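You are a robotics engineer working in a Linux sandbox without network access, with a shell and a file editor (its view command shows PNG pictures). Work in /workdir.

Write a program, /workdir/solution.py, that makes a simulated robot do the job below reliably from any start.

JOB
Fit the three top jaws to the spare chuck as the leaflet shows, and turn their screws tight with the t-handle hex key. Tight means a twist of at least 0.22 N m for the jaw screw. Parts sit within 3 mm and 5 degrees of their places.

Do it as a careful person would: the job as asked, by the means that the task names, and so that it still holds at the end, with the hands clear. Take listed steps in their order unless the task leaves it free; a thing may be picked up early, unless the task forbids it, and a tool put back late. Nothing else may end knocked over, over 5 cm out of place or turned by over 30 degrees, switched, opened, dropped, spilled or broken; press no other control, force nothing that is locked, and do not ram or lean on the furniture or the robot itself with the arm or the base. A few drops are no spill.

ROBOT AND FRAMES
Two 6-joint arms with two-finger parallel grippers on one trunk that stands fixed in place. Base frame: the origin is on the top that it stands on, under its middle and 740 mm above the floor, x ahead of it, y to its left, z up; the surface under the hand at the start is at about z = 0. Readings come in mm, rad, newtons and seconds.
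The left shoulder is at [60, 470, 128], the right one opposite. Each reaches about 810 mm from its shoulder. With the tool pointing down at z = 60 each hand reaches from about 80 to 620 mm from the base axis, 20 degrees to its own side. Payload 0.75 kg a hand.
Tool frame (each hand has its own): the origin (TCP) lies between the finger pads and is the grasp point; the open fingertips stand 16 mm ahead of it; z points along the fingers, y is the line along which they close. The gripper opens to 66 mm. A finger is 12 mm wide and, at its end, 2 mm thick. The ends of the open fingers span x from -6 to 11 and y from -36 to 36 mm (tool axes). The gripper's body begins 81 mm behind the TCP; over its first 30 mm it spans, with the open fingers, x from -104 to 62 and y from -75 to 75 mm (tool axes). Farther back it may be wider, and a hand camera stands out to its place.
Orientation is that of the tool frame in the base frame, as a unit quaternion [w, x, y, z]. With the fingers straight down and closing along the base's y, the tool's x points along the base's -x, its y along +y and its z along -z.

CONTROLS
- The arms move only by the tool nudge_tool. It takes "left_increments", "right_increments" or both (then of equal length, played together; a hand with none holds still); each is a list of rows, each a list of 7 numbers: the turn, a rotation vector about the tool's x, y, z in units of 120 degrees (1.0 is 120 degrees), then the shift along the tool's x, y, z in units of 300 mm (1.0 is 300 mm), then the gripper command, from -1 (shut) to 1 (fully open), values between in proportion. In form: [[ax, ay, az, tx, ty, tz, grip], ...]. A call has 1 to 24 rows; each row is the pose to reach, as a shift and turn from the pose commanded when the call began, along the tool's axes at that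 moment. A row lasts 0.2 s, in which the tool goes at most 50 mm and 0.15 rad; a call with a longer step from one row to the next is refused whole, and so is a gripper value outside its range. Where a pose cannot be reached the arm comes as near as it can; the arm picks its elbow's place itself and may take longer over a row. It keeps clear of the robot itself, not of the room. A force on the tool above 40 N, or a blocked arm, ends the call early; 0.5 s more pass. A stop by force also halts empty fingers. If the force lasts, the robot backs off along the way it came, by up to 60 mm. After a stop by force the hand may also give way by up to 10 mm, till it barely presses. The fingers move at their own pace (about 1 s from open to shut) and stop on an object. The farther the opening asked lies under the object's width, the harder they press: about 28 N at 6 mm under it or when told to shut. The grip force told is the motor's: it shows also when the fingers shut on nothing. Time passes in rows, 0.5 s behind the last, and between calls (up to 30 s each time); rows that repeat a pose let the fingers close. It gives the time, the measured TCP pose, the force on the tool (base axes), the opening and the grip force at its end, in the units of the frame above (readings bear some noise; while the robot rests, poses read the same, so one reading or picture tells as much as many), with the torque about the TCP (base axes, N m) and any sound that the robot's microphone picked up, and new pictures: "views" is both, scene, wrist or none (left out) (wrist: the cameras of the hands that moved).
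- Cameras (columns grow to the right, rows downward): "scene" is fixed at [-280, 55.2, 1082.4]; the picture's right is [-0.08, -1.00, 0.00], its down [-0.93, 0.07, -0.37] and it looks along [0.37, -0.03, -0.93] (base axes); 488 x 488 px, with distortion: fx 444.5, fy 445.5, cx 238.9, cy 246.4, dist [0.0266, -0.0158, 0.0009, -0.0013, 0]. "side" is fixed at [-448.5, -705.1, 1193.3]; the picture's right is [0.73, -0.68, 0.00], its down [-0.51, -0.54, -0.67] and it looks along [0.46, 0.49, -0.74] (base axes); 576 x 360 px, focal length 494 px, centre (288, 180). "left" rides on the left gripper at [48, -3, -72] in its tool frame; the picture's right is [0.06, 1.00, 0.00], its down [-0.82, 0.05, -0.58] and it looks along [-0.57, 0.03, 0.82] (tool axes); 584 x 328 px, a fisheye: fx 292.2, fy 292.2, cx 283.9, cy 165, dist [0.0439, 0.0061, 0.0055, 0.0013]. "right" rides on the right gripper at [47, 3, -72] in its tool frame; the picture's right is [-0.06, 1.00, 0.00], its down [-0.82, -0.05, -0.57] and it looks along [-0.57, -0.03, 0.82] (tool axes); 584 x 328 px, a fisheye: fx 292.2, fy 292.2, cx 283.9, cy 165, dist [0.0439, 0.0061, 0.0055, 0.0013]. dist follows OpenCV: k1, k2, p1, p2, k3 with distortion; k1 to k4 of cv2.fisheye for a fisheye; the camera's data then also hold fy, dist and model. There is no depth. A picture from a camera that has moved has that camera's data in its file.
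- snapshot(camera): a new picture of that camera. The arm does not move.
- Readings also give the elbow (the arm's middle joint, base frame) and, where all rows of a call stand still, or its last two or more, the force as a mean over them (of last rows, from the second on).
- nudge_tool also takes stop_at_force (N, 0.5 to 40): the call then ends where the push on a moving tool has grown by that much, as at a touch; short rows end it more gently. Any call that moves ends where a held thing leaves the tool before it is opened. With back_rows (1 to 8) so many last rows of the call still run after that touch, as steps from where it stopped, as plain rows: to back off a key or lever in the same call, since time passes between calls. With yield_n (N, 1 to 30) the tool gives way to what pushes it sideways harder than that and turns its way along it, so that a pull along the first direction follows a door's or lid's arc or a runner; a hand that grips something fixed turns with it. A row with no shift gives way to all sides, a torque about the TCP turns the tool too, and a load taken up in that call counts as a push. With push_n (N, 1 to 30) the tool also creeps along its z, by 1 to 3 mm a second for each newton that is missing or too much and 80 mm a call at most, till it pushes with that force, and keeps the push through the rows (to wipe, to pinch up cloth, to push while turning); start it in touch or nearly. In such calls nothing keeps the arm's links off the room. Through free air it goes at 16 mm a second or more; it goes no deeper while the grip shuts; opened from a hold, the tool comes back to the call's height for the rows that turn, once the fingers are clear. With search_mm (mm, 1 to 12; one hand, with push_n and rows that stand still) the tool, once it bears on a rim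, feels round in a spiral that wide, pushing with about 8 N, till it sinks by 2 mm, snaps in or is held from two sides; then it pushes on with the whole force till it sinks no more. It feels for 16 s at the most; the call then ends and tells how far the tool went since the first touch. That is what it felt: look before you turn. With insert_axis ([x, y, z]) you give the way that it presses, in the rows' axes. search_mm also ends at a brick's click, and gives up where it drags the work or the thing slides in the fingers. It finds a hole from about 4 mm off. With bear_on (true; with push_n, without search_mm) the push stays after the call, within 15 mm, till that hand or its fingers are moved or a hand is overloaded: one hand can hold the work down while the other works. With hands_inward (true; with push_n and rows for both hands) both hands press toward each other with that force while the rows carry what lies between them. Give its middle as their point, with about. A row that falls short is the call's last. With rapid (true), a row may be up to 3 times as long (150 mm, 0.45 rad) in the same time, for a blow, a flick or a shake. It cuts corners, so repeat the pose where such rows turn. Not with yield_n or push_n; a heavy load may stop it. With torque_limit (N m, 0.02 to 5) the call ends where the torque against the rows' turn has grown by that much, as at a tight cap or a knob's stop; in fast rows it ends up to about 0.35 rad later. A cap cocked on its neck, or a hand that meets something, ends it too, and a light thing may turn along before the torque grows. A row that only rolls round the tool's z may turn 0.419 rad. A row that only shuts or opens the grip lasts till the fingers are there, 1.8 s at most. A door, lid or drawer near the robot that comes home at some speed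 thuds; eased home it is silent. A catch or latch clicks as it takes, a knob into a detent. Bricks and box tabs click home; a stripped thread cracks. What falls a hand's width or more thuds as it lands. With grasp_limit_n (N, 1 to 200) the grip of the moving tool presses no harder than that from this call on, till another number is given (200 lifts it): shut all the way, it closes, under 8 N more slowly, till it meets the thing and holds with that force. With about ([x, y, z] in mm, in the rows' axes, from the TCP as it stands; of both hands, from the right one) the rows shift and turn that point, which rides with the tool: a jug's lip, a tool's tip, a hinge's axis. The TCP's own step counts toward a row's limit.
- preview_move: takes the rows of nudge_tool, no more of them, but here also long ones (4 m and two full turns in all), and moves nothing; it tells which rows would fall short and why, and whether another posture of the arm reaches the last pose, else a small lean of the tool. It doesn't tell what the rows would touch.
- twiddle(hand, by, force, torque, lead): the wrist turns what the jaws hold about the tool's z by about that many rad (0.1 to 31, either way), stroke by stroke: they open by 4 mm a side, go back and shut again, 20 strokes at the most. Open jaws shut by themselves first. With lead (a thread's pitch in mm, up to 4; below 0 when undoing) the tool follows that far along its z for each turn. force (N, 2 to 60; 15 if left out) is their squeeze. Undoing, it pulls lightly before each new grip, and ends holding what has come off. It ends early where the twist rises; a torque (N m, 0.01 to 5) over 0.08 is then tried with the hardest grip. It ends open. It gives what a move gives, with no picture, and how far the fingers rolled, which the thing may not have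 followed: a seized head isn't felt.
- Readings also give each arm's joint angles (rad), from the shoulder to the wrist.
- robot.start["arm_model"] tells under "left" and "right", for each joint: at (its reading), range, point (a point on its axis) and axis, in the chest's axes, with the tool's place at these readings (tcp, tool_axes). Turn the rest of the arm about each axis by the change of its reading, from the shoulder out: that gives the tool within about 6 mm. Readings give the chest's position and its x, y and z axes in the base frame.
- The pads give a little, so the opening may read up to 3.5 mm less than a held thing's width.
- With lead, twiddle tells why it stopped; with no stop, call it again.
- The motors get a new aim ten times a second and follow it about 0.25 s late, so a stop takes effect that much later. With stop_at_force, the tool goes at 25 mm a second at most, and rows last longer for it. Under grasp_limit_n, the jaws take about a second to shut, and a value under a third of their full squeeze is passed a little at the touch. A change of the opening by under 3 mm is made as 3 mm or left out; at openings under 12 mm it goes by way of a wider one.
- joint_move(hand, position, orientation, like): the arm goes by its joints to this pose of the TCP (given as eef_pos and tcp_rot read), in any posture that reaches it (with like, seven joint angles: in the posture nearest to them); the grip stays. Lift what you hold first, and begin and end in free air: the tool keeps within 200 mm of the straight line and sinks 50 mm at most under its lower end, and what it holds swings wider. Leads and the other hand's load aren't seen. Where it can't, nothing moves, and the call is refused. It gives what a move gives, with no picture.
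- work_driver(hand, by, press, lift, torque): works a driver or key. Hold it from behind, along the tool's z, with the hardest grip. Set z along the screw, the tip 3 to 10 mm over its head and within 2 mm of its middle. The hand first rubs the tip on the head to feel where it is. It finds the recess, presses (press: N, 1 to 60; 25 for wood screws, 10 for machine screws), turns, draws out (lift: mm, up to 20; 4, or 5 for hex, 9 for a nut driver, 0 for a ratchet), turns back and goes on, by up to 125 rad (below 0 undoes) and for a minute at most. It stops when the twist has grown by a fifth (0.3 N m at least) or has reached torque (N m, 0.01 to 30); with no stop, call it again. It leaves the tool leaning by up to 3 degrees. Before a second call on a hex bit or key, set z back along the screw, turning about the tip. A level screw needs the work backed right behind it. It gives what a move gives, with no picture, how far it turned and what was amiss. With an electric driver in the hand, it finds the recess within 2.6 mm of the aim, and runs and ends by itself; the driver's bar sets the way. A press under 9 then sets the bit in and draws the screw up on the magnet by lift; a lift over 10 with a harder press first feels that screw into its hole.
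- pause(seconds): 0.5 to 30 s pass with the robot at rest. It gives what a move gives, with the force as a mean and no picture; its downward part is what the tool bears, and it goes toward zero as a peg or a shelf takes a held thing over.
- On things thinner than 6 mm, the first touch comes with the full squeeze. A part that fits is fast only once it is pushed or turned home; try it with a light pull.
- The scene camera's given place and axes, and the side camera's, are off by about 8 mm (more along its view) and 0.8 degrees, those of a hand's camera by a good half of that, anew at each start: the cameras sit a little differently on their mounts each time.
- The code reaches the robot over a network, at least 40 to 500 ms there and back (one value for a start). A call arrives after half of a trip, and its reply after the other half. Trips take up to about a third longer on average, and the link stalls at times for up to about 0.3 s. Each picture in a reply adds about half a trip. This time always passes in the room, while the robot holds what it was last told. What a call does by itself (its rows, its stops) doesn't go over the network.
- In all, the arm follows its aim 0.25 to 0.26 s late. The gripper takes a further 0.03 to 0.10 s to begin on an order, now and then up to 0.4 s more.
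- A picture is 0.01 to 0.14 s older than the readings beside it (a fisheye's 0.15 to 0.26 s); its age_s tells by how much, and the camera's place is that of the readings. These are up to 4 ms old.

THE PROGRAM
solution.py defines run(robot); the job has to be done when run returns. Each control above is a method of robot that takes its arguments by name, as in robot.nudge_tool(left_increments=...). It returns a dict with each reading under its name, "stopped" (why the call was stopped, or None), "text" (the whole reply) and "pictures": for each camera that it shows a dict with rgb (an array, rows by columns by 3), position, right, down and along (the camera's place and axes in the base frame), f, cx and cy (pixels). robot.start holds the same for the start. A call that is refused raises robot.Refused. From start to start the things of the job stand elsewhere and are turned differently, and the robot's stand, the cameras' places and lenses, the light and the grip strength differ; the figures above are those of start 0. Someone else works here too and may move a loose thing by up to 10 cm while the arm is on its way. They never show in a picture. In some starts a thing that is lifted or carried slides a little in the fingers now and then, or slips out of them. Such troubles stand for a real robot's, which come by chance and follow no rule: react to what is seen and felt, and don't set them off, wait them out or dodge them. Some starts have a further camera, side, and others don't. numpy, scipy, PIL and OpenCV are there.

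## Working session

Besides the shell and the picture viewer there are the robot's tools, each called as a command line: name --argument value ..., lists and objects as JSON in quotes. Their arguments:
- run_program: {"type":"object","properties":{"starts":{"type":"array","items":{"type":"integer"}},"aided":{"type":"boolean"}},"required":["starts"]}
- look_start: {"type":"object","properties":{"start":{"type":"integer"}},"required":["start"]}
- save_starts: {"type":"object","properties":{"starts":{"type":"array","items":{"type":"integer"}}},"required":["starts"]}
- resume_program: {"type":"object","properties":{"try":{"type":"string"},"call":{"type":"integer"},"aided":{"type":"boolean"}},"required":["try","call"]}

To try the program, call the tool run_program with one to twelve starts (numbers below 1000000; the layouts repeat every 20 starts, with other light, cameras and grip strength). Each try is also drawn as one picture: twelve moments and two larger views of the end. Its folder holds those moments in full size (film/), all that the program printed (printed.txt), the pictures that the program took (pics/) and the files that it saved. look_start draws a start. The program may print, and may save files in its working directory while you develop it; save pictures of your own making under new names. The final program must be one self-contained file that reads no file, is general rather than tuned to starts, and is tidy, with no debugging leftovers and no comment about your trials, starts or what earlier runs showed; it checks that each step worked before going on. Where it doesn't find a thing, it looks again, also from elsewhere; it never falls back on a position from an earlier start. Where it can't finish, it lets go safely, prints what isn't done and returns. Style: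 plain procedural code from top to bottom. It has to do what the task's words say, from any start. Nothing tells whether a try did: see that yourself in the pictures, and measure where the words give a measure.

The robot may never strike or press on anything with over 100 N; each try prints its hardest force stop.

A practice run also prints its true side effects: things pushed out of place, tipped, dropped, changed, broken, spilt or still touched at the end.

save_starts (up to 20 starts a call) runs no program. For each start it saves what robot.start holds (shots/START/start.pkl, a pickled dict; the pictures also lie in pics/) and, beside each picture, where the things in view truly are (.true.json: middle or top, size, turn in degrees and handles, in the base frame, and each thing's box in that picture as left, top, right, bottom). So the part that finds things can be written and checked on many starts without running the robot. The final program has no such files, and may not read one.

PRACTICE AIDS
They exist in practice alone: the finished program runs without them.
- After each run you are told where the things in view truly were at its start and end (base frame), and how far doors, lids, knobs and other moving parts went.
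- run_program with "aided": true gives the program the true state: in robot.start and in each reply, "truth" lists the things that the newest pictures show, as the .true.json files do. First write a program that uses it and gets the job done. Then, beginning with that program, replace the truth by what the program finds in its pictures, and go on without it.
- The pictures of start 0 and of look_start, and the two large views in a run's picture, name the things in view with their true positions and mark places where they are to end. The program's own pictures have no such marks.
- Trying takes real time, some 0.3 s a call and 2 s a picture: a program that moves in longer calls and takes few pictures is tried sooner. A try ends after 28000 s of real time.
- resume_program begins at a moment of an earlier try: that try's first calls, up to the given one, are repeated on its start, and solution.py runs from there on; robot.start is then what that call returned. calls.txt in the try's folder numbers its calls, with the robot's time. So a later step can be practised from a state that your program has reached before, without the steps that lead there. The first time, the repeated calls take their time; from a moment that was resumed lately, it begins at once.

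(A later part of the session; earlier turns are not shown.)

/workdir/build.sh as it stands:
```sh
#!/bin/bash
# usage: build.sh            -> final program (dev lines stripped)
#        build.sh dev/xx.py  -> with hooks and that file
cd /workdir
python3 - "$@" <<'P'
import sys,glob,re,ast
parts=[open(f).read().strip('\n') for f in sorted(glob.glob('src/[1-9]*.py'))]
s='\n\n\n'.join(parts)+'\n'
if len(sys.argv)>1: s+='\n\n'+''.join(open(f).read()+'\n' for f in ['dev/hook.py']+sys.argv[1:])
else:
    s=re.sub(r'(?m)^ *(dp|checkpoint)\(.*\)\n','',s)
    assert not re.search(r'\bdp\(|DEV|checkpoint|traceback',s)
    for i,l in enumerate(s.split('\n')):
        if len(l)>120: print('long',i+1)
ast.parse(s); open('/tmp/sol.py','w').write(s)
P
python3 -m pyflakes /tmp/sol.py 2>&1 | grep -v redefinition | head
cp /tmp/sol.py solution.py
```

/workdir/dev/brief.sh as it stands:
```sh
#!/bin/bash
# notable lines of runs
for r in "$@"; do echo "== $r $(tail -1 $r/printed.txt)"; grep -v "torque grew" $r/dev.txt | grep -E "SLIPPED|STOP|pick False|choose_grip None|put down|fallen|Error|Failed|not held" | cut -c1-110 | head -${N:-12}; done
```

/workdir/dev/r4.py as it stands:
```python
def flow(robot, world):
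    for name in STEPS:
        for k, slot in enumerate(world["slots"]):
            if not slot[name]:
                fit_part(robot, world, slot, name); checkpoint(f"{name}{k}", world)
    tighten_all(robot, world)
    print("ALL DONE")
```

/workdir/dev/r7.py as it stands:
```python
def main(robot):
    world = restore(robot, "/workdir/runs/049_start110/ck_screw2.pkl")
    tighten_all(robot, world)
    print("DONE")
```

resume_program --try "049_start110" --call 661

```text
start 110: the program ran to its end; ended at 1847 s after 508 calls; force stops 0; side effects: none; picture: runs/050_start110/film.png
truly, at the start (base frame, mm): t-nut middle [112.0, 117.0, 9.0], turned -39.0 degrees; top jaw middle [155.0, 188.0, 20.0], turned 21.0 degrees; t-nut middle [27.0, 243.0, 9.0], turned 2.0 degrees; top jaw middle [286.0, 254.0, 20.0], turned 3.0 degrees; t-nut middle [72.0, 297.0, 9.0], turned 6.0 degrees; top jaw middle [215.0, 321.0, 20.0], turned 32.0 degrees; jaw screw middle [50.0, -195.0, 21.0], turned -90.0 degrees; jaw screw middle [50.0, -240.0, 21.0], turned -90.0 degrees; jaw screw middle [50.0, -285.0, 21.0], turned -90.0 degrees; t-handle hex key middle [180.0, -250.0, 57.0], turned -90.0 degrees; leaflet middle [412.0, -117.0, 133.0], turned -78.0 degrees
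truly, at the end (base frame, mm): t-nut middle [194.0, 60.0, 72.0], turned 59.0 degrees; top jaw middle [187.0, 47.0, 98.0], turned 60.0 degrees; top jaw middle [106.0, 0.0, 98.0], turned 179.0 degrees; t-nut middle [195.0, -60.0, 72.0], turned -62.0 degrees; top jaw middle [187.0, -47.0, 98.0], turned -61.0 degrees; jaw screw middle [194.0, -60.0, 91.0], turned -22.0 degrees; jaw screw middle [91.0, 0.0, 91.0], turned 7.0 degrees; jaw screw middle [194.0, 60.0, 91.0], turned 24.0 degrees; t-handle hex key middle [181.0, -250.0, 57.0], turned -90.0 degrees; leaflet middle [412.0, -117.0, 133.0], turned -78.0 degrees
DONE
calls 1169 time 1847 cpu 27
```

```bash
cd /workdir && grep -v "   tip " runs/050_start110/dev.txt | cut -c1-150 | grep -E "sighted|down|seated|twists|home|socket|STOP|key" | head -90
```

```text
[667 935s] key 0.92 (173.4,-250.3,7.3 yaw 90.2 lean 0.2)
[670 938s] key 0.92 (173.5,-250.6,7.5 yaw 90.2 lean 0.3)
[676 949s] key held 9.4 (-0.0,-0.0,52.9 yaw 179.9 lean 179.8)
[697 985s] sighted [-0.1  0.1  1.  -0.8  1.   0.1] rest 0.43 head [ 0.5 -0.  31.3] 4 load [-0.2 -0.  53.9]
[702 992s] down (-0.1,0.5,31.4 yaw -127.2 lean 0.2) 31.3
[720 1030s] sighted [-0.2 -0.7 -0.4 -0.4  0.  -0. ] rest 0.16 head [ 0.6 -0.2 30.6] 4 load [-0.4 -0.7 53.5]
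[723 1035s] down (0.4,0.4,30.9 yaw -127.0 lean 0.2) 30.6
[740 1068s] sighted [ 0.3  0.5 -0.2  0.8 -0.  -0. ] rest 0.2 head [-0.  -0.3 29.6] 4 load [-0.1 -0.2 53.2]
[743 1073s] down (0.4,0.5,29.8 yaw -127.4 lean 0.2) 29.6
[761 1111s] sighted [-0.2 -0.  -0.3 -0.2 -0.5 -0. ] rest 0.17 head [ 0.2 -1.3 28.3] 4 load [-0.3 -0.2 52.9]
[766 1118s] down (0.1,1.6,29.5 yaw -127.1 lean 0.2) 28.3
[771 1125s] down (-0.1,0.9,28.4 yaw -127.2 lean 0.3) 28.3
[789 1163s] sighted [ 0.4 -0.1  0.1  0.   0.3  0. ] rest 0.18 head [ 0.2  0.7 28.9] 4 load [ 0.1 -0.3 53. ]
[794 1171s] down (1.1,-0.1,29.0 yaw -127.5 lean 0.2) 28.9
[796 1177s]   STOP nudge_tool stopped in row 8 (right hand): the torque grew by the amount asked; the commanded pose is now the measured one
[807 1189s] twists [0.01, 0.33, 0.34, 0.34, 0.36, 0.38, 0.4, 0.41, 0.45, 0.49, 0.5] 9.0
[810 1194s] seated [ 0.4 -0.1 25.7]
[835 1233s] sighted [-0.1  0.2  0.  -0.1  0.8  0. ] rest 0.09 head [-0.4 -0.4 31.1] 4 load [-0. -0. 53.]
[840 1240s] down (-0.7,0.8,31.5 yaw -112.7 lean 0.2) 31.1
[858 1278s] sighted [ 0.2  0.1 -0.3  0.2  0.4 -0. ] rest 0.18 head [-0.4 -0.4 30.2] 4 load [ 0.2  0.1 52.8]
[863 1286s] down (0.7,0.1,29.6 yaw -112.7 lean 0.4) 30.2
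[881 1324s] sighted [-0.3 -0.1  0.2 -0.4 -0.3  0. ] rest 0.13 head [-0.4  0.2 29.2] 4 load [-0.1  0.  53. ]
[886 1332s] down (-0.2,1.5,30.1 yaw -112.7 lean 0.2) 29.2
[904 1370s] sighted [ 0.6  0.  -0.4  0.1  0.  -0.1] rest 0.19 head [-0.7 -1.  27.6] 4 load [ 0.4  0.  52.6]
[909 1378s] down (0.1,0.4,27.5 yaw -112.7 lean 0.2) 27.6
[912 1387s]   STOP nudge_tool stopped in row 5 (right hand): the torque grew by the amount asked; the commanded pose is now the measured one
[919 1394s] twists [0.02, 0.04, 0.38, 0.43, 0.44, 0.52, 0.55] 9.0
[922 1399s] seated [-0.3  0.1 23.2]
[931 1414s] key 0.92 (84.4,-0.9,102.1 yaw 65.8 lean 0.3)
[940 1428s] key 0.91 (84.8,0.2,101.1 yaw 65.8 lean 0.8)
[943 1432s] key 0.91 (84.8,0.3,101.3 yaw 65.8 lean 0.8)
[946 1439s] key held 9.0 (0.1,0.3,53.6 yaw -0.0 lean 179.8)
[967 1472s] sighted [-0.9 -0.1 -0.8  0.3 -1.2 -0.1] rest 0.14 head [-0.2  0.5 31.2] 4 load [-0.9  0.1 52.9]
[969 1476s] down (0.9,-0.4,31.4 yaw -92.8 lean 0.7) 31.2
[987 1514s] sighted [-0.4 -0.2 -0.5 -0.3  0.2 -0.1] rest 0.13 head [ 0.6  1.2 30.2] 4 load [-1.3 -0.1 52.3]
[990 1520s] down (-0.4,0.1,29.8 yaw -92.9 lean 0.8) 30.2
[1008 1558s] sighted [ 0.9 -0.  -0.3  0.2  0.1 -0. ] rest 0.14 head [ 0.1  0.4 29.4] 4 load [-0.5 -0.1 52. ]
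[1012 1565s] down (-0.2,-0.5,29.4 yaw -93.2 lean 0.1) 29.4
[1030 1603s] sighted [-0.1 -0.  -0.2 -0.1  0.2 -0. ] rest 0.16 head [ 0.2  1.4 28.4] 4 load [-0.5 -0.1 51.8]
[1033 1609s] down (-0.0,0.4,26.0 yaw -92.7 lean 0.3) 28.4
[1037 1620s]   STOP nudge_tool stopped in row 4 (left hand): the torque grew by the amount asked; the commanded pose is now the measured one
[1042 1626s] twists [0.01, 0.03, 0.26, 0.53, 0.6] 9.0
[1045 1630s] seated [ 0.2  0.4 23.2]
[1070 1670s] sighted [-0.1  0.8 -1.2 -0.3  0.6 -0.1] rest 0.1 head [-0.8  0.9 27.4] 4 load [-0.7  0.6 50.6]
[1073 1676s] down (0.2,-0.7,26.2 yaw -107.0 lean 0.2) 27.4
[1074 1678s]   STOP nudge_tool stopped in row 4 (left hand): the torque grew by the amount asked; the commanded pose is now the measured one
[1078 1682s] twists [0.01, 0.12, 0.61, 0.66] 8.6
[1082 1688s] seated [-0.4 -0.7 23.1]
[1091 1704s] key 0.9 (83.8,-1.5,100.9 yaw -118.6 lean 0.2)
[1101 1721s] key 0.91 (84.6,0.1,101.4 yaw -118.5 lean 0.2)
[1104 1725s] key 0.9 (84.3,0.0,101.7 yaw -118.5 lean 0.1)
[1111 1738s] key held 9.0 (-0.3,-0.1,53.3 yaw 0.0 lean 179.8)
[1132 1769s] sighted [-0.2  0.1  0.4 -0.5  1.2  0. ] rest 0.25 head [-0.2 -1.3 27.3] 4 load [ 0.2 -0.3 53.7]
[1144 1793s] sighted [-0.4  0.1 -0.7 -0.1 -0.6 -0.1] rest 0.11 head [-0.1 -1.4 27.5] 4 load [-0.2 -0.2 53. ]
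[1157 1822s] home 24 (1.0,-0.6,25.7 yaw -0.3 lean 0.2)
[1158 1826s] home 1 (0.7,-0.7,1.8 yaw 0.0 lean 0.1)
[1164 1836s] key 0.92 (174.0,-249.1,7.6 yaw 89.8 lean 0.3)
```

```bash
cd /workdir && sed -i 's/049_start110/049_start111/' dev/r7.py && ./build.sh dev/r4.py dev/r7.py 2>&1 | grep -v pyflakes; sed -i '/pyflakes/d' build.sh
```

```text
(no output)
```

resume_program --try "049_start111" --call 631

```text
start 111: the program ran to its end; ended at 1920 s after 501 calls; force stops 0; side effects: none; picture: runs/051_start111/film.png
truly, at the start (base frame, mm): t-nut middle [32.0, 86.0, 9.0], turned 23.0 degrees; top jaw middle [239.0, 88.0, 20.0], turned 7.0 degrees; t-nut middle [135.0, 244.0, 9.0], turned -15.0 degrees; top jaw middle [176.0, 154.0, 20.0], turned 26.0 degrees; t-nut middle [-5.0, 285.0, 9.0], turned -33.0 degrees; top jaw middle [139.0, 325.0, 20.0], turned -29.0 degrees; jaw screw middle [50.0, -245.0, 21.0], turned -90.0 degrees; jaw screw middle [50.0, -290.0, 21.0], turned -90.0 degrees; jaw screw middle [50.0, -335.0, 21.0], turned -90.0 degrees; t-handle hex key middle [180.0, -300.0, 57.0], turned -90.0 degrees; leaflet middle [451.0, 41.0, 133.0], turned -102.0 degrees
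truly, at the end (base frame, mm): t-nut middle [195.0, 10.0, 72.0], turned -122.0 degrees; top jaw middle [187.0, -96.0, 98.0], turned -60.0 degrees; t-nut middle [195.0, -110.0, 72.0], turned -62.0 degrees; top jaw middle [106.0, -50.0, 98.0], turned 179.0 degrees; t-nut middle [90.0, -50.0, 72.0], turned -2.0 degrees; top jaw middle [187.0, -3.0, 98.0], turned 60.0 degrees; jaw screw middle [195.0, -110.0, 91.0], turned -17.0 degrees; jaw screw middle [90.0, -50.0, 91.0], turned -8.0 degrees; jaw screw middle [195.0, 10.0, 91.0], turned 86.0 degrees; t-handle hex key middle [180.0, -300.0, 57.0], turned -89.0 degrees; leaflet middle [451.0, 41.0, 133.0], turned -102.0 degrees
DONE
calls 1132 time 1919 cpu 34
```

```bash
cd /workdir && grep -v "   tip " runs/051_start111/dev.txt | cut -c1-130 | grep -E "sighted|seated|twists|home|socket|key " | head -60; ./build.sh dev/r4.py
```

```text
[637 976s] key 0.92 (174.5,-300.6,7.5 yaw 90.4 lean 0.6)
[640 980s] key 0.92 (174.5,-300.8,7.6 yaw 90.4 lean 0.6)
[644 988s] key held 9.2 (0.2,0.3,53.1 yaw -179.9 lean 179.8)
[665 1027s] sighted [-0.6 -0.1 -1.8 -0.3  0.5 -0.2] rest 0.16 head [-0.4 -0.2 31.3] 4 load [-0.4 -0.2 51.3]
[688 1075s] sighted [-0.   0.4  0.3  0.2 -0.4  0. ] rest 0.08 head [-0.2 -0.  30.1] 4 load [-0.4  0.2 51.7]
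[710 1122s] sighted [-0.5 -0.  -2.7 -0.9 -0.2 -0.3] rest 1.01 head [-0.3 -0.3 28.8] 4 load [-0.9  0.1 48.9]
[723 1149s] sighted [ 0.7  0.1 -2.1 -0.2  0.1 -0.2] rest 0.07 head [-0.6 -0.2 29. ] 4 load [-0.2  0.3 46.9]
[734 1174s] socket [-0.1  0.5 21.9]
[743 1188s] reseated 8.9 (-0.3,-0.5,52.6 yaw -179.7 lean 179.8)
[756 1213s] sighted [ 0.  -0.4 -1.9  0.2 -0.1 -0.2] rest 0.07 head [-0.9 -0.1 28. ] 4 load [-0.2  0.2 50.6]
[782 1253s] twists [-0.03, -0.01, 0.19, 0.24, 0.31, 0.29, 0.33, 0.31, 0.33, 0.39, 0.41, 0.44, 0.43, 0.48] 8.9
[785 1258s] seated [-1.6  0.7 23.5]
[810 1298s] sighted [-0.1 -0.2 -0.4  0.1  1.  -0. ] rest 0.08 head [ 0.4 -0.6 30.7] 4 load [-0.3  0.  50.3]
[833 1346s] sighted [-0.7  0.5 -2.5  0.5 -1.  -0.2] rest 0.8 head [ 0.5 -1.  29.8] 4 load [-1.   0.6 47.8]
[846 1372s] sighted [ 0.5 -0.3 -1.7  0.4 -0.  -0.2] rest 0.21 head [ 0.4 -1.1 29.7] 4 load [-0.6  0.3 46. ]
[857 1397s] socket [ 0.1 -0.3 22.3]
[863 1407s] reseated 8.9 (-0.3,0.1,53.4 yaw -179.9 lean 179.8)
[876 1432s] sighted [-1.6  0.3 -3.7 -0.3 -0.7 -0.3] rest 0.82 head [ 0.2 -1.4 28.6] 4 load [-1.7  0.  49.7]
[889 1458s] sighted [ 0.5 -0.  -2.2 -0.2 -0.2 -0.2] rest 0.15 head [ 0.1 -1.4 28.6] 4 load [-1.2  0.  47.5]
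[901 1484s] socket [ 0.1 -1.  22.2]
[910 1497s] reseated 8.9 (0.7,-0.4,52.9 yaw -179.8 lean 179.8)
[923 1522s] sighted [-0.7 -0.7 -1.2  0.   0.3 -0.1] rest 0.19 head [-0.2 -0.8 27.9] 4 load [ 0.2 -0.2 51.7]
[946 1558s] twists [0.06, 0.29, 0.32, 0.31, 0.34, 0.34, 0.4, 0.41, 0.47, 0.48] 8.9
[949 1564s] seated [ 0.2 -0.7 23.8]
[974 1606s] sighted [ 0.3 -0.  -0.9  0.7  0.4 -0.1] rest 0.13 head [-0.  -0.2 31. ] 4 load [ 0.5 -0.2 50.8]
[996 1653s] sighted [ 0.1  0.  -2.9 -0.4 -0.1 -0.3] rest 0.16 head [ 0.3 -0.3 29.9] 4 load [ 0.6 -0.1 47.8]
[1008 1680s] socket [-0.3  1.  22.8]
[1013 1688s] reseated 9.2 (0.3,-0.6,53.2 yaw -179.7 lean 179.9)
[1026 1713s] sighted [ 0.  -0.5 -2.1 -0.2  0.  -0.2] rest 0.55 head [-0.1  0.8 29.2] 4 load [ 0.4  0.2 51.1]
[1049 1762s] sighted [ 0.4 -0.2 -0.8  0.4  0.9 -0.1] rest 0.5 head [-0.4  0.2 27.8] 4 load [ 0.8  0.  50.3]
[1061 1783s] twists [0.02, 0.06, 0.37, 0.38, 0.43, 0.47, 0.53] 8.6
[1065 1790s] seated [-0.4  0.5 22.3]
[1090 1832s] sighted [ 0.2  0.2 -4.8  0.5  0.7 -0.5] rest 1.25 head [-0.3  0.  28. ] 4 load [ 1.   0.3 45.6]
[1103 1858s] sighted [ 0.1 -0.3 -1.1  0.3  1.3 -0.1] rest 0.13 head [-0.  -0.6 27.8] 4 load [ 1.1 -0.  44.5]
[1115 1883s] sighted [ 0.2  0.1 -0.2  0.6 -0.1 -0. ] rest 0.06 head [-0.4  0.5 28.2] 4 load [ 1.3  0.  44.3]
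[1125 1905s] home 24 (-0.1,0.3,24.2 yaw 0.0 lean 0.2)
[1126 1908s] home 5 (0.7,0.2,4.5 yaw 0.2 lean 0.6)
[1132 1919s] key 0.92 (174.9,-300.7,8.0 yaw 91.0 lean 0.4)
```

run_program --starts '[106,113,114,115,116,117,118,119,120,121,122,123]'

```text
start 106: the program ran to its end; ended at 1872 s after 1367 calls; force stops 0; side effects: none; picture: runs/052_start106/film.png
truly, at the start (base frame, mm): t-nut middle [101.0, 152.0, 9.0], turned -14.0 degrees; top jaw middle [222.0, 207.0, 20.0], turned 5.0 degrees; t-nut middle [6.0, 123.0, 9.0], turned 33.0 degrees; top jaw middle [104.0, 213.0, 20.0], turned -3.0 degrees; t-nut middle [32.0, 288.0, 9.0], turned 29.0 degrees; top jaw middle [150.0, 297.0, 20.0], turned 31.0 degrees; jaw screw middle [50.0, -195.0, 21.0], turned -90.0 degrees; jaw screw middle [50.0, -240.0, 21.0], turned -90.0 degrees; jaw screw middle [50.0, -285.0, 21.0], turned -90.0 degrees; leaflet middle [393.0, -113.0, 133.0], turned -91.0 degrees; t-handle hex key middle [180.0, -250.0, 57.0], turned -90.0 degrees
truly, at the end (base frame, mm): t-nut middle [195.0, 61.0, 72.0], turned -120.0 degrees; top jaw middle [106.0, 0.0, 98.0], turned 180.0 degrees; t-nut middle [195.0, -61.0, 72.0], turned 119.0 degrees; top jaw middle [187.0, 47.0, 98.0], turned 59.0 degrees; t-nut middle [91.0, 0.0, 72.0], turned 180.0 degrees; top jaw middle [187.0, -47.0, 98.0], turned -60.0 degrees; jaw screw middle [195.0, 61.0, 91.0], turned 11.0 degrees; jaw screw middle [195.0, -61.0, 91.0], turned -25.0 degrees; jaw screw middle [91.0, 0.0, 91.0], turned 7.0 degrees; t-handle hex key middle [179.0, -250.0, 57.0], turned -90.0 degrees; leaflet middle [393.0, -113.0, 133.0], turned -91.0 degrees
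All three jaws are fitted and tight, and the key is back in its holder.
calls 1367 time 1872 cpu 64

start 113: the program ran to its end; ended at 1471 s after 1128 calls; force stops 0; side effects: none; picture: runs/052_start113/film.png
truly, at the start (base frame, mm): t-nut middle [11.0, 183.0, 9.0], turned -21.0 degrees; top jaw middle [221.0, 127.0, 20.0], turned 9.0 degrees; t-nut middle [34.0, 263.0, 9.0], turned 20.0 degrees; top jaw middle [141.0, 221.0, 20.0], turned -35.0 degrees; t-nut middle [73.0, 338.0, 9.0], turned -9.0 degrees; top jaw middle [152.0, 335.0, 20.0], turned -34.0 degrees; jaw screw middle [50.0, -195.0, 21.0], turned -90.0 degrees; jaw screw middle [50.0, -240.0, 21.0], turned -90.0 degrees; jaw screw middle [50.0, -285.0, 21.0], turned -90.0 degrees; t-handle hex key middle [180.0, -250.0, 57.0], turned -90.0 degrees; leaflet middle [447.0, -61.0, 133.0], turned -91.0 degrees
truly, at the end (base frame, mm): t-nut middle [91.0, 0.0, 72.0], turned 179.0 degrees; top jaw middle [187.0, 47.0, 98.0], turned 60.0 degrees; t-nut middle [195.0, -60.0, 72.0], turned -61.0 degrees; top jaw middle [106.0, 0.0, 98.0], turned 180.0 degrees; t-nut middle [194.0, 60.0, 73.0], turned 58.0 degrees; top jaw middle [187.0, -46.0, 98.0], turned -60.0 degrees; jaw screw middle [195.0, -60.0, 91.0], turned -21.0 degrees; jaw screw middle [194.0, 60.0, 91.0], turned -102.0 degrees; jaw screw middle [91.0, 0.0, 91.0], turned -15.0 degrees; t-handle hex key middle [181.0, -250.0, 57.0], turned -91.0 degrees; leaflet middle [447.0, -61.0, 133.0], turned -91.0 degrees
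All three jaws are fitted and tight, and the key is back in its holder.
calls 1128 time 1471 cpu 57

start 114: the program ran to its end; ended at 1055 s after 1486 calls; force stops 0; side effects: none; picture: runs/052_start114/film.png
truly, at the start (base frame, mm): t-nut middle [0.0, 116.0, 9.0], turned 17.0 degrees; top jaw middle [296.0, 223.0, 20.0], turned -19.0 degrees; t-nut middle [-4.0, 181.0, 9.0], turned -18.0 degrees; top jaw middle [271.0, 322.0, 20.0], turned -27.0 degrees; t-nut middle [10.0, 258.0, 9.0], turned 8.0 degrees; top jaw middle [130.0, 335.0, 20.0], turned 8.0 degrees; jaw screw middle [50.0, -145.0, 21.0], turned -90.0 degrees; jaw screw middle [50.0, -190.0, 21.0], turned -90.0 degrees; jaw screw middle [50.0, -235.0, 21.0], turned -90.0 degrees; t-handle hex key middle [180.0, -200.0, 57.0], turned -90.0 degrees; leaflet middle [387.0, -59.0, 133.0], turned -106.0 degrees
truly, at the end (base frame, mm): t-nut middle [194.0, 110.0, 72.0], turned -120.0 degrees; top jaw middle [188.0, 4.0, 98.0], turned -61.0 degrees; t-nut middle [195.0, -10.0, 72.0], turned -60.0 degrees; top jaw middle [107.0, 50.0, 98.0], turned -180.0 degrees; t-nut middle [91.0, 50.0, 72.0], turned 1.0 degrees; top jaw middle [186.0, 96.0, 98.0], turned 60.0 degrees; jaw screw middle [91.0, 50.0, 95.0], turned -35.0 degrees; jaw screw middle [184.0, 119.0, 121.0], turned -50.0 degrees; jaw screw middle [195.0, -10.0, 95.0], turned -44.0 degrees; t-handle hex key middle [180.0, -200.0, 57.0], turned -90.0 degrees; leaflet middle [387.0, -59.0, 133.0], turned -106.0 degrees
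Stopped: a screw could not be fitted.
T-nuts not in their slots: 0
jaws not set: 0
screws not put in: 1
screws not tight: 3
calls 1486 time 1055 cpu 62

start 115: the program ran to its end; ended at 2331 s after 1426 calls; force stops 0; side effects: none; picture: runs/052_start115/film.png
truly, at the start (base frame, mm): t-nut middle [5.0, 179.0, 9.0], turned -26.0 degrees; top jaw middle [126.0, 142.0, 20.0], turned -1.0 degrees; t-nut middle [57.0, 140.0, 9.0], turned 2.0 degrees; top jaw middle [212.0, 164.0, 20.0], turned 8.0 degrees; t-nut middle [31.0, 259.0, 9.0], turned 40.0 degrees; top jaw middle [196.0, 265.0, 20.0], turned -39.0 degrees; jaw screw middle [50.0, -195.0, 21.0], turned -90.0 degrees; jaw screw middle [50.0, -240.0, 21.0], turned -90.0 degrees; jaw screw middle [50.0, -285.0, 21.0], turned -90.0 degrees; leaflet middle [425.0, 104.0, 133.0], turned -75.0 degrees; t-handle hex key middle [180.0, -250.0, 57.0], turned -90.0 degrees
truly, at the end (base frame, mm): t-nut middle [91.0, 0.0, 72.0], turned 178.0 degrees; top jaw middle [187.0, -46.0, 98.0], turned -60.0 degrees; t-nut middle [195.0, 60.0, 72.0], turned 60.0 degrees; top jaw middle [162.0, 63.0, 94.0], turned 55.0 degrees; t-nut middle [195.0, -60.0, 73.0], turned -62.0 degrees; top jaw middle [106.0, 0.0, 98.0], turned 179.0 degrees; jaw screw middle [195.0, 60.0, 92.0], turned 88.0 degrees; jaw screw middle [91.0, 0.0, 91.0], turned -18.0 degrees; jaw screw middle [195.0, -60.0, 91.0], turned -104.0 degrees; t-handle hex key middle [149.0, 296.0, 9.0], turned 170.0 degrees; leaflet middle [425.0, 104.0, 133.0], turned -75.0 degrees
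Stopped: the key's tip does not show.
T-nuts not in their slots: 0
jaws not set: 0
screws not put in: 0
screws not tight: 1
What the left hand held is not in its place.
calls 1426 time 2331 cpu 66

start 116: the program ran to its end; ended at 1913 s after 1295 calls; force stops 0; side effects: none; picture: runs/052_start116/film.png
truly, at the start (base frame, mm): t-nut middle [47.0, 206.0, 9.0], turned -8.0 degrees; top jaw middle [113.0, 139.0, 20.0], turned -25.0 degrees; t-nut middle [36.0, 263.0, 9.0], turned 29.0 degrees; top jaw middle [157.0, 223.0, 20.0], turned 19.0 degrees; t-nut middle [138.0, 327.0, 9.0], turned -5.0 degrees; top jaw middle [208.0, 336.0, 20.0], turned 27.0 degrees; jaw screw middle [50.0, -195.0, 21.0], turned -90.0 degrees; jaw screw middle [50.0, -240.0, 21.0], turned -90.0 degrees; jaw screw middle [50.0, -285.0, 21.0], turned -90.0 degrees; t-handle hex key middle [180.0, -250.0, 57.0], turned -90.0 degrees; leaflet middle [424.0, -30.0, 133.0], turned -103.0 degrees
truly, at the end (base frame, mm): t-nut middle [90.0, 0.0, 72.0], turned 178.0 degrees; top jaw middle [187.0, 47.0, 98.0], turned 60.0 degrees; t-nut middle [194.0, -60.0, 72.0], turned -61.0 degrees; top jaw middle [186.0, -47.0, 98.0], turned -60.0 degrees; t-nut middle [195.0, 60.0, 72.0], turned -121.0 degrees; top jaw middle [106.0, 0.0, 98.0], turned 180.0 degrees; jaw screw middle [195.0, 60.0, 91.0], turned -32.0 degrees; jaw screw middle [90.0, 0.0, 91.0], turned 8.0 degrees; jaw screw middle [194.0, -60.0, 91.0], turned -50.0 degrees; t-handle hex key middle [180.0, -250.0, 57.0], turned -90.0 degrees; leaflet middle [424.0, -30.0, 133.0], turned -103.0 degrees
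All three jaws are fitted and tight, and the key is back in its holder.
calls 1295 time 1912 cpu 63

start 117: the program ran to its end; ended at 1170 s after 1010 calls; force stops 0; side effects: none; picture: runs/052_start117/film.png
truly, at the start (base frame, mm): t-nut middle [140.0, 154.0, 9.0], turned -33.0 degrees; top jaw middle [257.0, 171.0, 20.0], turned 5.0 degrees; t-nut middle [62.0, 185.0, 9.0], turned 28.0 degrees; top jaw middle [259.0, 245.0, 20.0], turned -30.0 degrees; t-nut middle [118.0, 355.0, 9.0], turned 30.0 degrees; top jaw middle [175.0, 238.0, 20.0], turned -3.0 degrees; jaw screw middle [50.0, -195.0, 21.0], turned -90.0 degrees; jaw screw middle [50.0, -240.0, 21.0], turned -90.0 degrees; jaw screw middle [50.0, -285.0, 21.0], turned -90.0 degrees; leaflet middle [420.0, -114.0, 133.0], turned -77.0 degrees; t-handle hex key middle [180.0, -250.0, 57.0], turned -90.0 degrees
truly, at the end (base frame, mm): t-nut middle [165.0, 144.0, 8.0], turned 152.0 degrees; top jaw middle [257.0, 171.0, 20.0], turned 5.0 degrees; t-nut middle [91.0, 0.0, 72.0], turned 179.0 degrees; top jaw middle [259.0, 245.0, 20.0], turned -30.0 degrees; t-nut middle [195.0, -59.0, 72.0], turned 120.0 degrees; top jaw middle [175.0, 238.0, 20.0], turned -3.0 degrees; jaw screw middle [50.0, -195.0, 21.0], turned -90.0 degrees; jaw screw middle [50.0, -240.0, 21.0], turned -90.0 degrees; jaw screw middle [50.0, -285.0, 21.0], turned -90.0 degrees; t-handle hex key middle [180.0, -250.0, 57.0], turned -90.0 degrees; leaflet middle [420.0, -114.0, 133.0], turned -77.0 degrees
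Stopped: a nut could not be fitted.
T-nuts not in their slots: 1
jaws not set: 3
screws not put in: 3
screws not tight: 3
calls 1010 time 1170 cpu 88

start 118: the program ran to its end; ended at 1585 s after 1175 calls; force stops 0; side effects: none; picture: runs/052_start118/film.png
truly, at the start (base frame, mm): t-nut middle [87.0, 150.0, 9.0], turned 23.0 degrees; top jaw middle [271.0, 133.0, 20.0], turned 0.0 degrees; t-nut middle [153.0, 207.0, 9.0], turned 15.0 degrees; top jaw middle [262.0, 249.0, 20.0], turned -9.0 degrees; t-nut middle [164.0, 349.0, 9.0], turned -3.0 degrees; top jaw middle [239.0, 334.0, 20.0], turned -20.0 degrees; jaw screw middle [50.0, -195.0, 21.0], turned -90.0 degrees; jaw screw middle [50.0, -240.0, 21.0], turned -90.0 degrees; jaw screw middle [50.0, -285.0, 21.0], turned -90.0 degrees; t-handle hex key middle [180.0, -250.0, 57.0], turned -90.0 degrees
truly, at the end (base frame, mm): t-nut middle [195.0, -61.0, 72.0], turned -62.0 degrees; top jaw middle [187.0, 46.0, 98.0], turned 59.0 degrees; t-nut middle [91.0, 0.0, 73.0], turned 178.0 degrees; top jaw middle [187.0, -47.0, 98.0], turned -60.0 degrees; t-nut middle [195.0, 60.0, 72.0], turned -120.0 degrees; top jaw middle [106.0, 0.0, 98.0], turned 180.0 degrees; jaw screw middle [195.0, 60.0, 91.0], turned -13.0 degrees; jaw screw middle [195.0, -61.0, 91.0], turned -21.0 degrees; jaw screw middle [91.0, 0.0, 91.0], turned -87.0 degrees; t-handle hex key middle [178.0, -250.0, 57.0], turned -90.0 degrees; leaflet middle [477.0, -34.0, 133.0], turned -94.0 degrees
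All three jaws are fitted and tight, and the key is back in its holder.
calls 1175 time 1585 cpu 56

start 119: the program ran to its end; ended at 1720 s after 1221 calls; force stops 0; side effects: none; picture: runs/052_start119/film.png
truly, at the start (base frame, mm): t-nut middle [101.0, 220.0, 9.0], turned 13.0 degrees; top jaw middle [127.0, 158.0, 20.0], turned -7.0 degrees; t-nut middle [16.0, 191.0, 9.0], turned -16.0 degrees; top jaw middle [303.0, 116.0, 20.0], turned 11.0 degrees; t-nut middle [3.0, 286.0, 9.0], turned 19.0 degrees; top jaw middle [146.0, 291.0, 20.0], turned -21.0 degrees; jaw screw middle [50.0, -195.0, 21.0], turned -90.0 degrees; jaw screw middle [50.0, -240.0, 21.0], turned -90.0 degrees; jaw screw middle [50.0, -285.0, 21.0], turned -90.0 degrees; t-handle hex key middle [180.0, -250.0, 57.0], turned -90.0 degrees
truly, at the end (base frame, mm): t-nut middle [195.0, 60.0, 72.0], turned 58.0 degrees; top jaw middle [187.0, -47.0, 98.0], turned -60.0 degrees; t-nut middle [195.0, -60.0, 72.0], turned -62.0 degrees; top jaw middle [187.0, 47.0, 98.0], turned 60.0 degrees; t-nut middle [91.0, 0.0, 72.0], turned 178.0 degrees; top jaw middle [106.0, 0.0, 98.0], turned 180.0 degrees; jaw screw middle [195.0, 60.0, 91.0], turned -24.0 degrees; jaw screw middle [194.0, -60.0, 91.0], turned -19.0 degrees; jaw screw middle [91.0, 0.0, 91.0], turned 10.0 degrees; t-handle hex key middle [181.0, -249.0, 57.0], turned -90.0 degrees; leaflet middle [480.0, -27.0, 133.0], turned -86.0 degrees
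All three jaws are fitted and tight, and the key is back in its holder.
calls 1221 time 1720 cpu 61

start 120: the program ran to its end; ended at 1640 s after 1080 calls; force stops 0; side effects: none; picture: runs/052_start120/film.png
truly, at the start (base frame, mm): t-nut middle [34.0, 176.0, 9.0], turned -36.0 degrees; top jaw middle [206.0, 184.0, 20.0], turned -16.0 degrees; t-nut middle [174.0, 255.0, 9.0], turned -34.0 degrees; top jaw middle [112.0, 175.0, 20.0], turned 20.0 degrees; t-nut middle [177.0, 342.0, 9.0], turned -16.0 degrees; top jaw middle [243.0, 339.0, 20.0], turned -35.0 degrees; jaw screw middle [50.0, -195.0, 21.0], turned -90.0 degrees; jaw screw middle [50.0, -240.0, 21.0], turned -90.0 degrees; jaw screw middle [50.0, -285.0, 21.0], turned -90.0 degrees; t-handle hex key middle [180.0, -250.0, 57.0], turned -90.0 degrees
truly, at the end (base frame, mm): t-nut middle [91.0, 0.0, 72.0], turned 179.0 degrees; top jaw middle [187.0, -47.0, 98.0], turned -60.0 degrees; t-nut middle [195.0, -61.0, 72.0], turned -61.0 degrees; top jaw middle [187.0, 47.0, 98.0], turned 60.0 degrees; t-nut middle [195.0, 60.0, 72.0], turned -121.0 degrees; top jaw middle [106.0, 0.0, 98.0], turned 180.0 degrees; jaw screw middle [91.0, 0.0, 91.0], turned 7.0 degrees; jaw screw middle [195.0, -61.0, 91.0], turned -23.0 degrees; jaw screw middle [195.0, 60.0, 91.0], turned 24.0 degrees; t-handle hex key middle [180.0, -250.0, 57.0], turned -90.0 degrees; leaflet middle [463.0, -22.0, 133.0], turned -101.0 degrees
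All three jaws are fitted and tight, and the key is back in its holder.
calls 1080 time 1640 cpu 52

start 121: the program ran to its end; ended at 1451 s after 1097 calls; force stops 0; side effects: none; picture: runs/052_start121/film.png
truly, at the start (base frame, mm): t-nut middle [140.0, 180.0, 9.0], turned -10.0 degrees; top jaw middle [211.0, 131.0, 20.0], turned 40.0 degrees; t-nut middle [137.0, 237.0, 9.0], turned -30.0 degrees; top jaw middle [260.0, 246.0, 20.0], turned 22.0 degrees; t-nut middle [1.0, 196.0, 9.0], turned 4.0 degrees; top jaw middle [185.0, 309.0, 20.0], turned -3.0 degrees; jaw screw middle [50.0, -195.0, 21.0], turned -90.0 degrees; jaw screw middle [50.0, -240.0, 21.0], turned -90.0 degrees; jaw screw middle [50.0, -285.0, 21.0], turned -90.0 degrees; leaflet middle [388.0, -63.0, 133.0], turned -90.0 degrees; t-handle hex key middle [180.0, -250.0, 57.0], turned -90.0 degrees
truly, at the end (base frame, mm): t-nut middle [195.0, 60.0, 72.0], turned 58.0 degrees; top jaw middle [187.0, 47.0, 98.0], turned 60.0 degrees; t-nut middle [195.0, -61.0, 72.0], turned -61.0 degrees; top jaw middle [187.0, -47.0, 98.0], turned -60.0 degrees; t-nut middle [91.0, 0.0, 72.0], turned 179.0 degrees; top jaw middle [106.0, 0.0, 98.0], turned -180.0 degrees; jaw screw middle [195.0, -61.0, 91.0], turned -33.0 degrees; jaw screw middle [91.0, 0.0, 91.0], turned 11.0 degrees; jaw screw middle [195.0, 60.0, 91.0], turned 38.0 degrees; t-handle hex key middle [181.0, -250.0, 57.0], turned -90.0 degrees; leaflet middle [388.0, -63.0, 133.0], turned -90.0 degrees
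All three jaws are fitted and tight, and the key is back in its holder.
calls 1097 time 1451 cpu 48

start 122: the program ran to its end; ended at 1874 s after 1157 calls; force stops 0; side effects: none; picture: runs/052_start122/film.png
truly, at the start (base frame, mm): t-nut middle [-1.0, 161.0, 9.0], turned -19.0 degrees; top jaw middle [284.0, 209.0, 20.0], turned 35.0 degrees; t-nut middle [60.0, 316.0, 9.0], turned 5.0 degrees; top jaw middle [217.0, 333.0, 20.0], turned 31.0 degrees; t-nut middle [56.0, 275.0, 9.0], turned 28.0 degrees; top jaw middle [207.0, 467.0, 20.0], turned 1.0 degrees; jaw screw middle [50.0, -95.0, 21.0], turned -90.0 degrees; jaw screw middle [50.0, -140.0, 21.0], turned -90.0 degrees; jaw screw middle [50.0, -185.0, 21.0], turned -90.0 degrees; t-handle hex key middle [180.0, -150.0, 57.0], turned -90.0 degrees
truly, at the end (base frame, mm): t-nut middle [91.0, 100.0, 73.0], turned 178.0 degrees; top jaw middle [187.0, 54.0, 98.0], turned -60.0 degrees; t-nut middle [195.0, 159.0, 72.0], turned 60.0 degrees; top jaw middle [106.0, 100.0, 98.0], turned 180.0 degrees; t-nut middle [195.0, 40.0, 72.0], turned -62.0 degrees; top jaw middle [187.0, 146.0, 98.0], turned 59.0 degrees; jaw screw middle [195.0, 159.0, 91.0], turned -22.0 degrees; jaw screw middle [91.0, 100.0, 91.0], turned -60.0 degrees; jaw screw middle [195.0, 40.0, 91.0], turned -31.0 degrees; t-handle hex key middle [180.0, -151.0, 57.0], turned -90.0 degrees; leaflet middle [465.0, 13.0, 133.0], turned -100.0 degrees
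All three jaws are fitted and tight, and the key is back in its holder.
calls 1157 time 1873 cpu 58

start 123: the program ran to its end; ended at 1652 s after 1203 calls; force stops 0; side effects: none; picture: runs/052_start123/film.png
truly, at the start (base frame, mm): t-nut middle [160.0, 207.0, 9.0], turned 13.0 degrees; top jaw middle [229.0, 132.0, 20.0], turned -8.0 degrees; t-nut middle [0.0, 224.0, 9.0], turned -16.0 degrees; top jaw middle [142.0, 150.0, 20.0], turned 10.0 degrees; t-nut middle [36.0, 330.0, 9.0], turned 13.0 degrees; top jaw middle [106.0, 296.0, 20.0], turned -4.0 degrees; jaw screw middle [50.0, -195.0, 21.0], turned -90.0 degrees; jaw screw middle [50.0, -240.0, 21.0], turned -90.0 degrees; jaw screw middle [50.0, -285.0, 21.0], turned -90.0 degrees; t-handle hex key middle [180.0, -250.0, 57.0], turned -90.0 degrees; leaflet middle [404.0, 18.0, 133.0], turned -83.0 degrees
truly, at the end (base frame, mm): t-nut middle [195.0, -60.0, 72.0], turned 118.0 degrees; top jaw middle [187.0, 47.0, 98.0], turned 59.0 degrees; t-nut middle [91.0, 0.0, 72.0], turned 178.0 degrees; top jaw middle [106.0, 0.0, 98.0], turned 179.0 degrees; t-nut middle [195.0, 60.0, 72.0], turned 58.0 degrees; top jaw middle [187.0, -46.0, 98.0], turned -60.0 degrees; jaw screw middle [194.0, 60.0, 91.0], turned -22.0 degrees; jaw screw middle [194.0, -60.0, 91.0], turned -32.0 degrees; jaw screw middle [91.0, 0.0, 91.0], turned -11.0 degrees; t-handle hex key middle [180.0, -250.0, 57.0], turned -90.0 degrees; leaflet middle [404.0, 18.0, 133.0], turned -83.0 degrees
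All three jaws are fitted and tight, and the key is back in its holder.
calls 1203 time 1652 cpu 54
```

```bash
cd /workdir; N=14 dev/brief.sh runs/052_*; awk '/checkpoint screw1/{f=1} f' runs/052_start114/dev.txt | cut -c1-150 | head -60
```

```text
== runs/052_start106 calls 1367 time 1872 cpu 64
[626 757s]   STOP nudge_tool stopped in row 8 (right hand): the held thing left the tool; the commanded pose i
[626 757s] SLIPPED (50.6,-196.9,71.3 yaw -150.1 lean 160.0)
[666 797s]   STOP nudge_tool stopped in row 6 (right hand): the held thing left the tool; the commanded pose i
[666 797s] SLIPPED (47.8,-197.2,120.9 yaw -149.7 lean 160.2)
[673 805s]    fallen? screw 0.82 (46.0,-183.0,5.3 yaw 31.1 lean 81.0)
[673 805s]    fallen? screw 0.42 (63.6,-172.5,30.1 yaw 88.8 lean 180.0)
[673 805s]    fallen? screw 0.78 (44.2,-190.8,27.4 yaw 34.1 lean 81.0)
[673 805s]    fallen? screw 0.51 (180.5,12.7,75.4 yaw 163.8 lean 81.0)
[673 805s]    fallen? screw 0.53 (142.4,-5.9,100.6 yaw 120.9 lean 180.0)
[690 821s] pick False
[696 831s]    fallen? screw 0.76 (45.9,-184.1,5.1 yaw 30.1 lean 81.0)
[696 831s]    fallen? screw 0.62 (64.1,-172.6,30.1 yaw -113.1 lean 180.0)
[696 831s]    fallen? screw 0.81 (44.0,-190.4,27.1 yaw 33.8 lean 81.0)
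[696 831s]    fallen? screw 0.49 (61.0,-179.5,55.7 yaw 138.5 lean 180.0)
== runs/052_start113 calls 1128 time 1471 cpu 57
[204 269s] choose_grip None
[228 313s] put down (280.0,290.2,0.3 yaw -149.6 lean 1.2) -24 0.0
== runs/052_start114 calls 1486 time 1055 cpu 62
[400 544s] choose_grip None
[430 580s] put down (160.1,270.2,0.2 yaw -29.7 lean 0.6) -12 0.0
[714 915s]    fallen? screw 0.36 (118.6,27.1,74.2 yaw -80.8 lean 81.0)
[714 915s]    fallen? screw 0.34 (127.6,16.9,100.8 yaw 91.4 lean 180.0)
[714 915s]    fallen? screw 0.31 (156.9,15.5,74.9 yaw -127.6 lean 81.0)
[714 915s]    fallen? screw 0.4 (141.3,-1.4,100.5 yaw 47.3 lean 180.0)
[767 920s] choose_grip None
[767 920s] choose_grip None
[822 920s] choose_grip None
[822 920s] choose_grip None
[877 920s] choose_grip None
[877 920s] choose_grip None
[932 920s] choose_grip None
[932 920s] choose_grip None
== runs/052_start115 calls 1426 time 2331 cpu 66
[688 854s] put down (282.7,-239.7,5.0 yaw 153.4 lean 81.8) -24 81.0
[698 872s]    fallen? screw 0.79 (283.6,-238.7,4.6 yaw -30.2 lean 81.0)
[698 872s]    fallen? screw 0.61 (305.0,-250.9,30.0 yaw -93.5 lean 180.0)
    raise Failed("the key's tip does not show")
<run_path>.Failed: the key's tip does not show
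== runs/052_start116 calls 1295 time 1912 cpu 63
[146 223s] put down (300.0,410.2,0.3 yaw 29.9 lean 1.3) 24 0.0
== runs/052_start117 calls 1010 time 1170 cpu 88
[115 146s] pick False
[121 156s]    fallen? nut 0.22 (54.5,13.3,0.2 yaw 89.5 lean 0.0)
[121 156s]    fallen? nut 0.39 (48.7,8.3,9.7 yaw 100.6 lean 102.7)
[194 231s] put down (59.8,229.9,0.3 yaw 180.0 lean 1.2) 38 0.0
[314 362s]   STOP nudge_tool stopped in row 9 (left hand): the held thing left the tool; the commanded pose is
[314 362s] SLIPPED (137.6,155.0,135.7 yaw 145.7 lean 147.6)
[321 371s]    fallen? nut 0.37 (163.0,149.9,-0.2 yaw -27.2 lean 0.0)
[321 371s]    fallen? nut 0.47 (166.2,155.5,9.2 yaw -27.1 lean 102.7)
[321 371s]    fallen? nut 0.35 (159.8,157.1,14.9 yaw -121.2 lean 90.0)
[321 371s]    fallen? nut 0.51 (161.2,146.8,17.8 yaw 150.7 lean 180.0)
[321 371s]    fallen? nut 0.62 (44.2,7.7,9.6 yaw 89.3 lean 102.7)
[327 379s]    fallen? nut 0.3 (160.4,147.0,0.2 yaw 154.0 lean 0.0)
[327 379s]    fallen? nut 0.52 (165.7,155.4,9.4 yaw -30.9 lean 102.7)
[327 379s]    fallen? nut 0.64 (158.2,159.1,15.4 yaw -116.5 lean 90.0)
== runs/052_start118 calls 1175 time 1585 cpu 56
== runs/052_start119 calls 1221 time 1720 cpu 61
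[161 236s] put down (282.1,313.6,7.5 yaw 59.7 lean 30.0) 38 0.0
== runs/052_start120 calls 1080 time 1640 cpu 52
== runs/052_start121 calls 1097 time 1451 cpu 48
== runs/052_start122 calls 1157 time 1873 cpu 58
[183 303s] choose_grip None
[192 321s] pick False
== runs/052_start123 calls 1203 time 1652 cpu 54
[600 758s] checkpoint screw1
[609 760s] choose_grip ('(45.8,-190.3,6.0 yaw -150.0 lean 0.0)', 30, -150, 15.6)
[621 778s]   close (1.1,-0.2,0.3 yaw -0.0 lean 0.0)
[626 784s]   slid [-1.6  0.   0.5] 1
[626 784s] pick [(15.5, '(4.7,-0.2,38.1 yaw 0.5 lean 149.2)')]
[627 784s] heading 255
[633 793s] jawed 0.7 (156.7,48.6,76.7 yaw 59.8 lean 0.2)
[633 793s] screw (4.4,-0.3,37.9 yaw 0.7 lean 149.0) (0.5,0.1,47.3 yaw 0.4 lean 0.5)
[636 796s] jawed 0.72 (156.7,48.6,77.1 yaw 60.0 lean 0.2)
[636 796s] screw (4.3,-0.3,37.9 yaw 0.7 lean 149.0) (0.0,0.8,29.9 yaw -0.1 lean 0.1)
[641 801s] lower from (-0.6,-0.2,15.6 yaw -0.2 lean 0.1)
[642 805s] lower (-5.1,-1.6,11.9 yaw 0.3 lean 2.0)
[649 812s] lower from (0.4,-0.2,14.5 yaw 0.0 lean 0.1)
[650 816s] lower (-5.4,-1.9,12.1 yaw 0.5 lean 2.0)
[656 822s] lower from (0.9,0.8,14.6 yaw 0.1 lean 0.1)
[657 826s] lower (-1.2,0.2,4.0 yaw 0.2 lean 0.8)
[664 837s] lower from (6.2,-1.9,23.8 yaw 0.5 lean 2.5)
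[665 838s] lower (6.0,0.5,23.8 yaw -0.2 lean 2.3)
[672 846s] lower from (-3.6,-7.3,15.5 yaw 1.3 lean 1.7)
[673 849s] lower (-5.0,-6.0,14.3 yaw 0.6 lean 2.6)
[680 858s] lower from (-13.9,-12.2,35.8 yaw 2.4 lean 6.4)
[682 865s] lower (-10.2,-14.8,20.8 yaw 2.7 lean 5.6)
[689 876s] lower from (7.6,-10.9,1.0 yaw 3.2 lean 3.6)
[690 880s] lower (-10.5,-13.7,20.8 yaw 3.0 lean 4.9)
[697 891s] lower from (3.2,-13.6,20.6 yaw 3.7 lean 1.3)
[698 896s] lower (3.1,-20.9,1.7 yaw 4.9 lean 2.5)
[702 901s] jawed 0.16 (158.3,50.4,79.4 yaw 59.7 lean 0.3)
[702 901s] stands 0.33 (0.0,0.1,6.2 yaw 0.0 lean 0.4)
[705 904s] jawed 0.04 (153.5,50.4,77.6 yaw 60.7 lean 0.2)
[705 904s] stands 0.0 (0.0,-0.0,2.0 yaw 0.0 lean 0.0)
[708 907s] jawed 0.06 (153.2,50.6,77.7 yaw 60.4 lean 0.2)
[708 907s] stands 0.0 (0.0,-0.0,2.0 yaw -0.0 lean 0.0)
[714 915s]    fallen? screw 0.36 (118.6,27.1,74.2 yaw -80.8 lean 81.0)
[714 915s]    fallen? screw 0.34 (127.6,16.9,100.8 yaw 91.4 lean 180.0)
[714 915s]    fallen? screw 0.31 (156.9,15.5,74.9 yaw -127.6 lean 81.0)
[714 915s]    fallen? screw 0.4 (141.3,-1.4,100.5 yaw 47.3 lean 180.0)
[734 915s] survey {'screw': [], 'key': [(175, -201, 9, 0)]}
[767 920s] choose_grip None
[767 920s] choose_grip None
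[790 920s] survey {'screw': [], 'key': [(175, -201, 9, 0)]}
[822 920s] choose_grip None
[822 920s] choose_grip None
[845 920s] survey {'screw': [], 'key': [(175, -201, 9, 0)]}
[877 920s] choose_grip None
[877 920s] choose_grip None
[900 920s] survey {'screw': [], 'key': [(175, -201, 9, 0)]}
[932 920s] choose_grip None
[932 920s] choose_grip None
[955 920s] survey {'screw': [], 'key': [(175, -201, 9, 0)]}
[987 920s] choose_grip None
[987 920s] choose_grip None
[1010 920s] survey {'screw': [], 'key': [(175, -201, 9, 0)]}
[1042 920s] choose_grip None
[1042 920s] choose_grip None
[1065 920s] survey {'screw': [], 'key': [(175, -201, 9, 0)]}
[1097 920s] choose_grip None
[1097 920s] choose_grip None
[1120 920s] survey {'screw': [], 'key': [(175, -201, 9, 0)]}
[1152 920s] choose_grip None
[1152 920s] choose_grip None
```

```bash
cd /workdir && awk '/checkpoint screw2/{f=1} f' runs/052_start115/dev.txt | grep -v "   tip " | cut -c1-150 | awk '/checkpoint tight/{n++} n>=2' | head -110
```

```text
[1134 1552s] checkpoint tight1134
[1143 1566s] key 0.91 (85.6,-1.4,100.6 yaw -142.6 lean 0.5)
[1153 1582s] key 0.88 (86.5,-2.2,101.1 yaw -143.0 lean 0.5)
[1156 1585s] key 0.88 (86.9,-1.8,101.4 yaw -142.9 lean 0.1)
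[1163 1596s] key held 9.1 (-0.2,0.1,52.3 yaw -179.9 lean 179.7)
[1172 1608s] arc 60 120
[1184 1624s] sighted [-1.9  0.2  0.5 -0.6 -0.6  0. ] rest 0.33 head [ 0.7 -0.2 31.7] 4 load [-1.9 -0.2 52.7]
[1188 1628s] over (-1.2,-0.1,35.1 yaw 87.6 lean 1.1)
[1189 1630s] down (-0.2,-0.1,32.2 yaw 87.3 lean 1.0) 31.7
[1190 1634s]     [ 1.5 -1.9] [ 1.2 -1.1 29.2] [0.0, 2.2, 2.6] 0.03 9.1 0.2
[1191 1637s]     [-0.9 -1.4] [ 0.6 -0.9 26.9] [-0.1, 1.2, 9.7] 0.05 9.1 0.4
[1192 1640s]     [-0.   0.5] [-0.3 -0.3 26.5] [-0.8, 4.6, -2.6] -0.02 9.1 0.5
[1193 1642s]     [1.3 0.3] [-0.3  1.  25.8] [2.3, -1.5, 9.2] 0.02 9.1 0.3
[1207 1664s] sighted [ 0.3 -0.2 -0.3 -0.1  1.  -0. ] rest 0.34 head [ 1.3 -0.4 30.8] 4 load [-1.6 -0.4 52.4]
[1211 1669s] over (0.8,0.3,34.2 yaw 87.3 lean 1.2)
[1212 1670s] down (-0.6,-0.7,29.7 yaw 87.4 lean 0.8) 30.8
[1213 1674s]     [ 0.6 -2.4] [ 1.5 -1.8 26.3] [0.1, 0.2, 3.5] 0.02 9.1 0.2
[1214 1677s]     [-0.  -1.7] [ 0.4 -2.  25.8] [0.8, -1.0, 11.5] 0.03 9.1 0.2
[1215 1680s]     [ 0.2 -0.5] [-0.6 -0.1 25.3] [1.0, 0.3, -0.4] 0.0 9.1 0.4
[1216 1683s]     [1.1 0.3] [ 0.3  0.6 25.2] [0.6, -0.8, 2.6] 0.03 9.1 0.1
[1230 1705s] sighted [ 0.7  0.7 -1.9  0.1 -0.6 -0.2] rest 0.88 head [ 0.9  0.1 30. ] 4 load [-0.9  0.3 50.5]
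[1281 1877s] Traceback (most recent call last):
  File "solution.py", line 1958, in run
    tighten_all(robot, world)
    ~~~~~~~~~~~^^^^^^^^^^^^^^
  File "solution.py", line 1915, in tighten_all
    work_key(robot, world)
    ~~~~~~~~^^^^^^^^^^^^^^
  File "solution.py", line 1897, in work_key
    seen = tighten(robot, world, hand, slot)
  File "solution.py", line 1819, in tighten
    raise Failed("the key's tip does not show")
<run_path>.Failed: the key's tip does not show

[1293 1894s] arc 60 120
[1415 2313s] home 24 (1.3,-0.7,24.4 yaw -0.2 lean 0.2)
[1416 2316s] home 1 (0.9,-0.2,1.2 yaw 0.1 lean 0.2)
[1422 2326s] key 0.25 (169.7,-253.2,10.6 yaw 87.9 lean 1.5)
```

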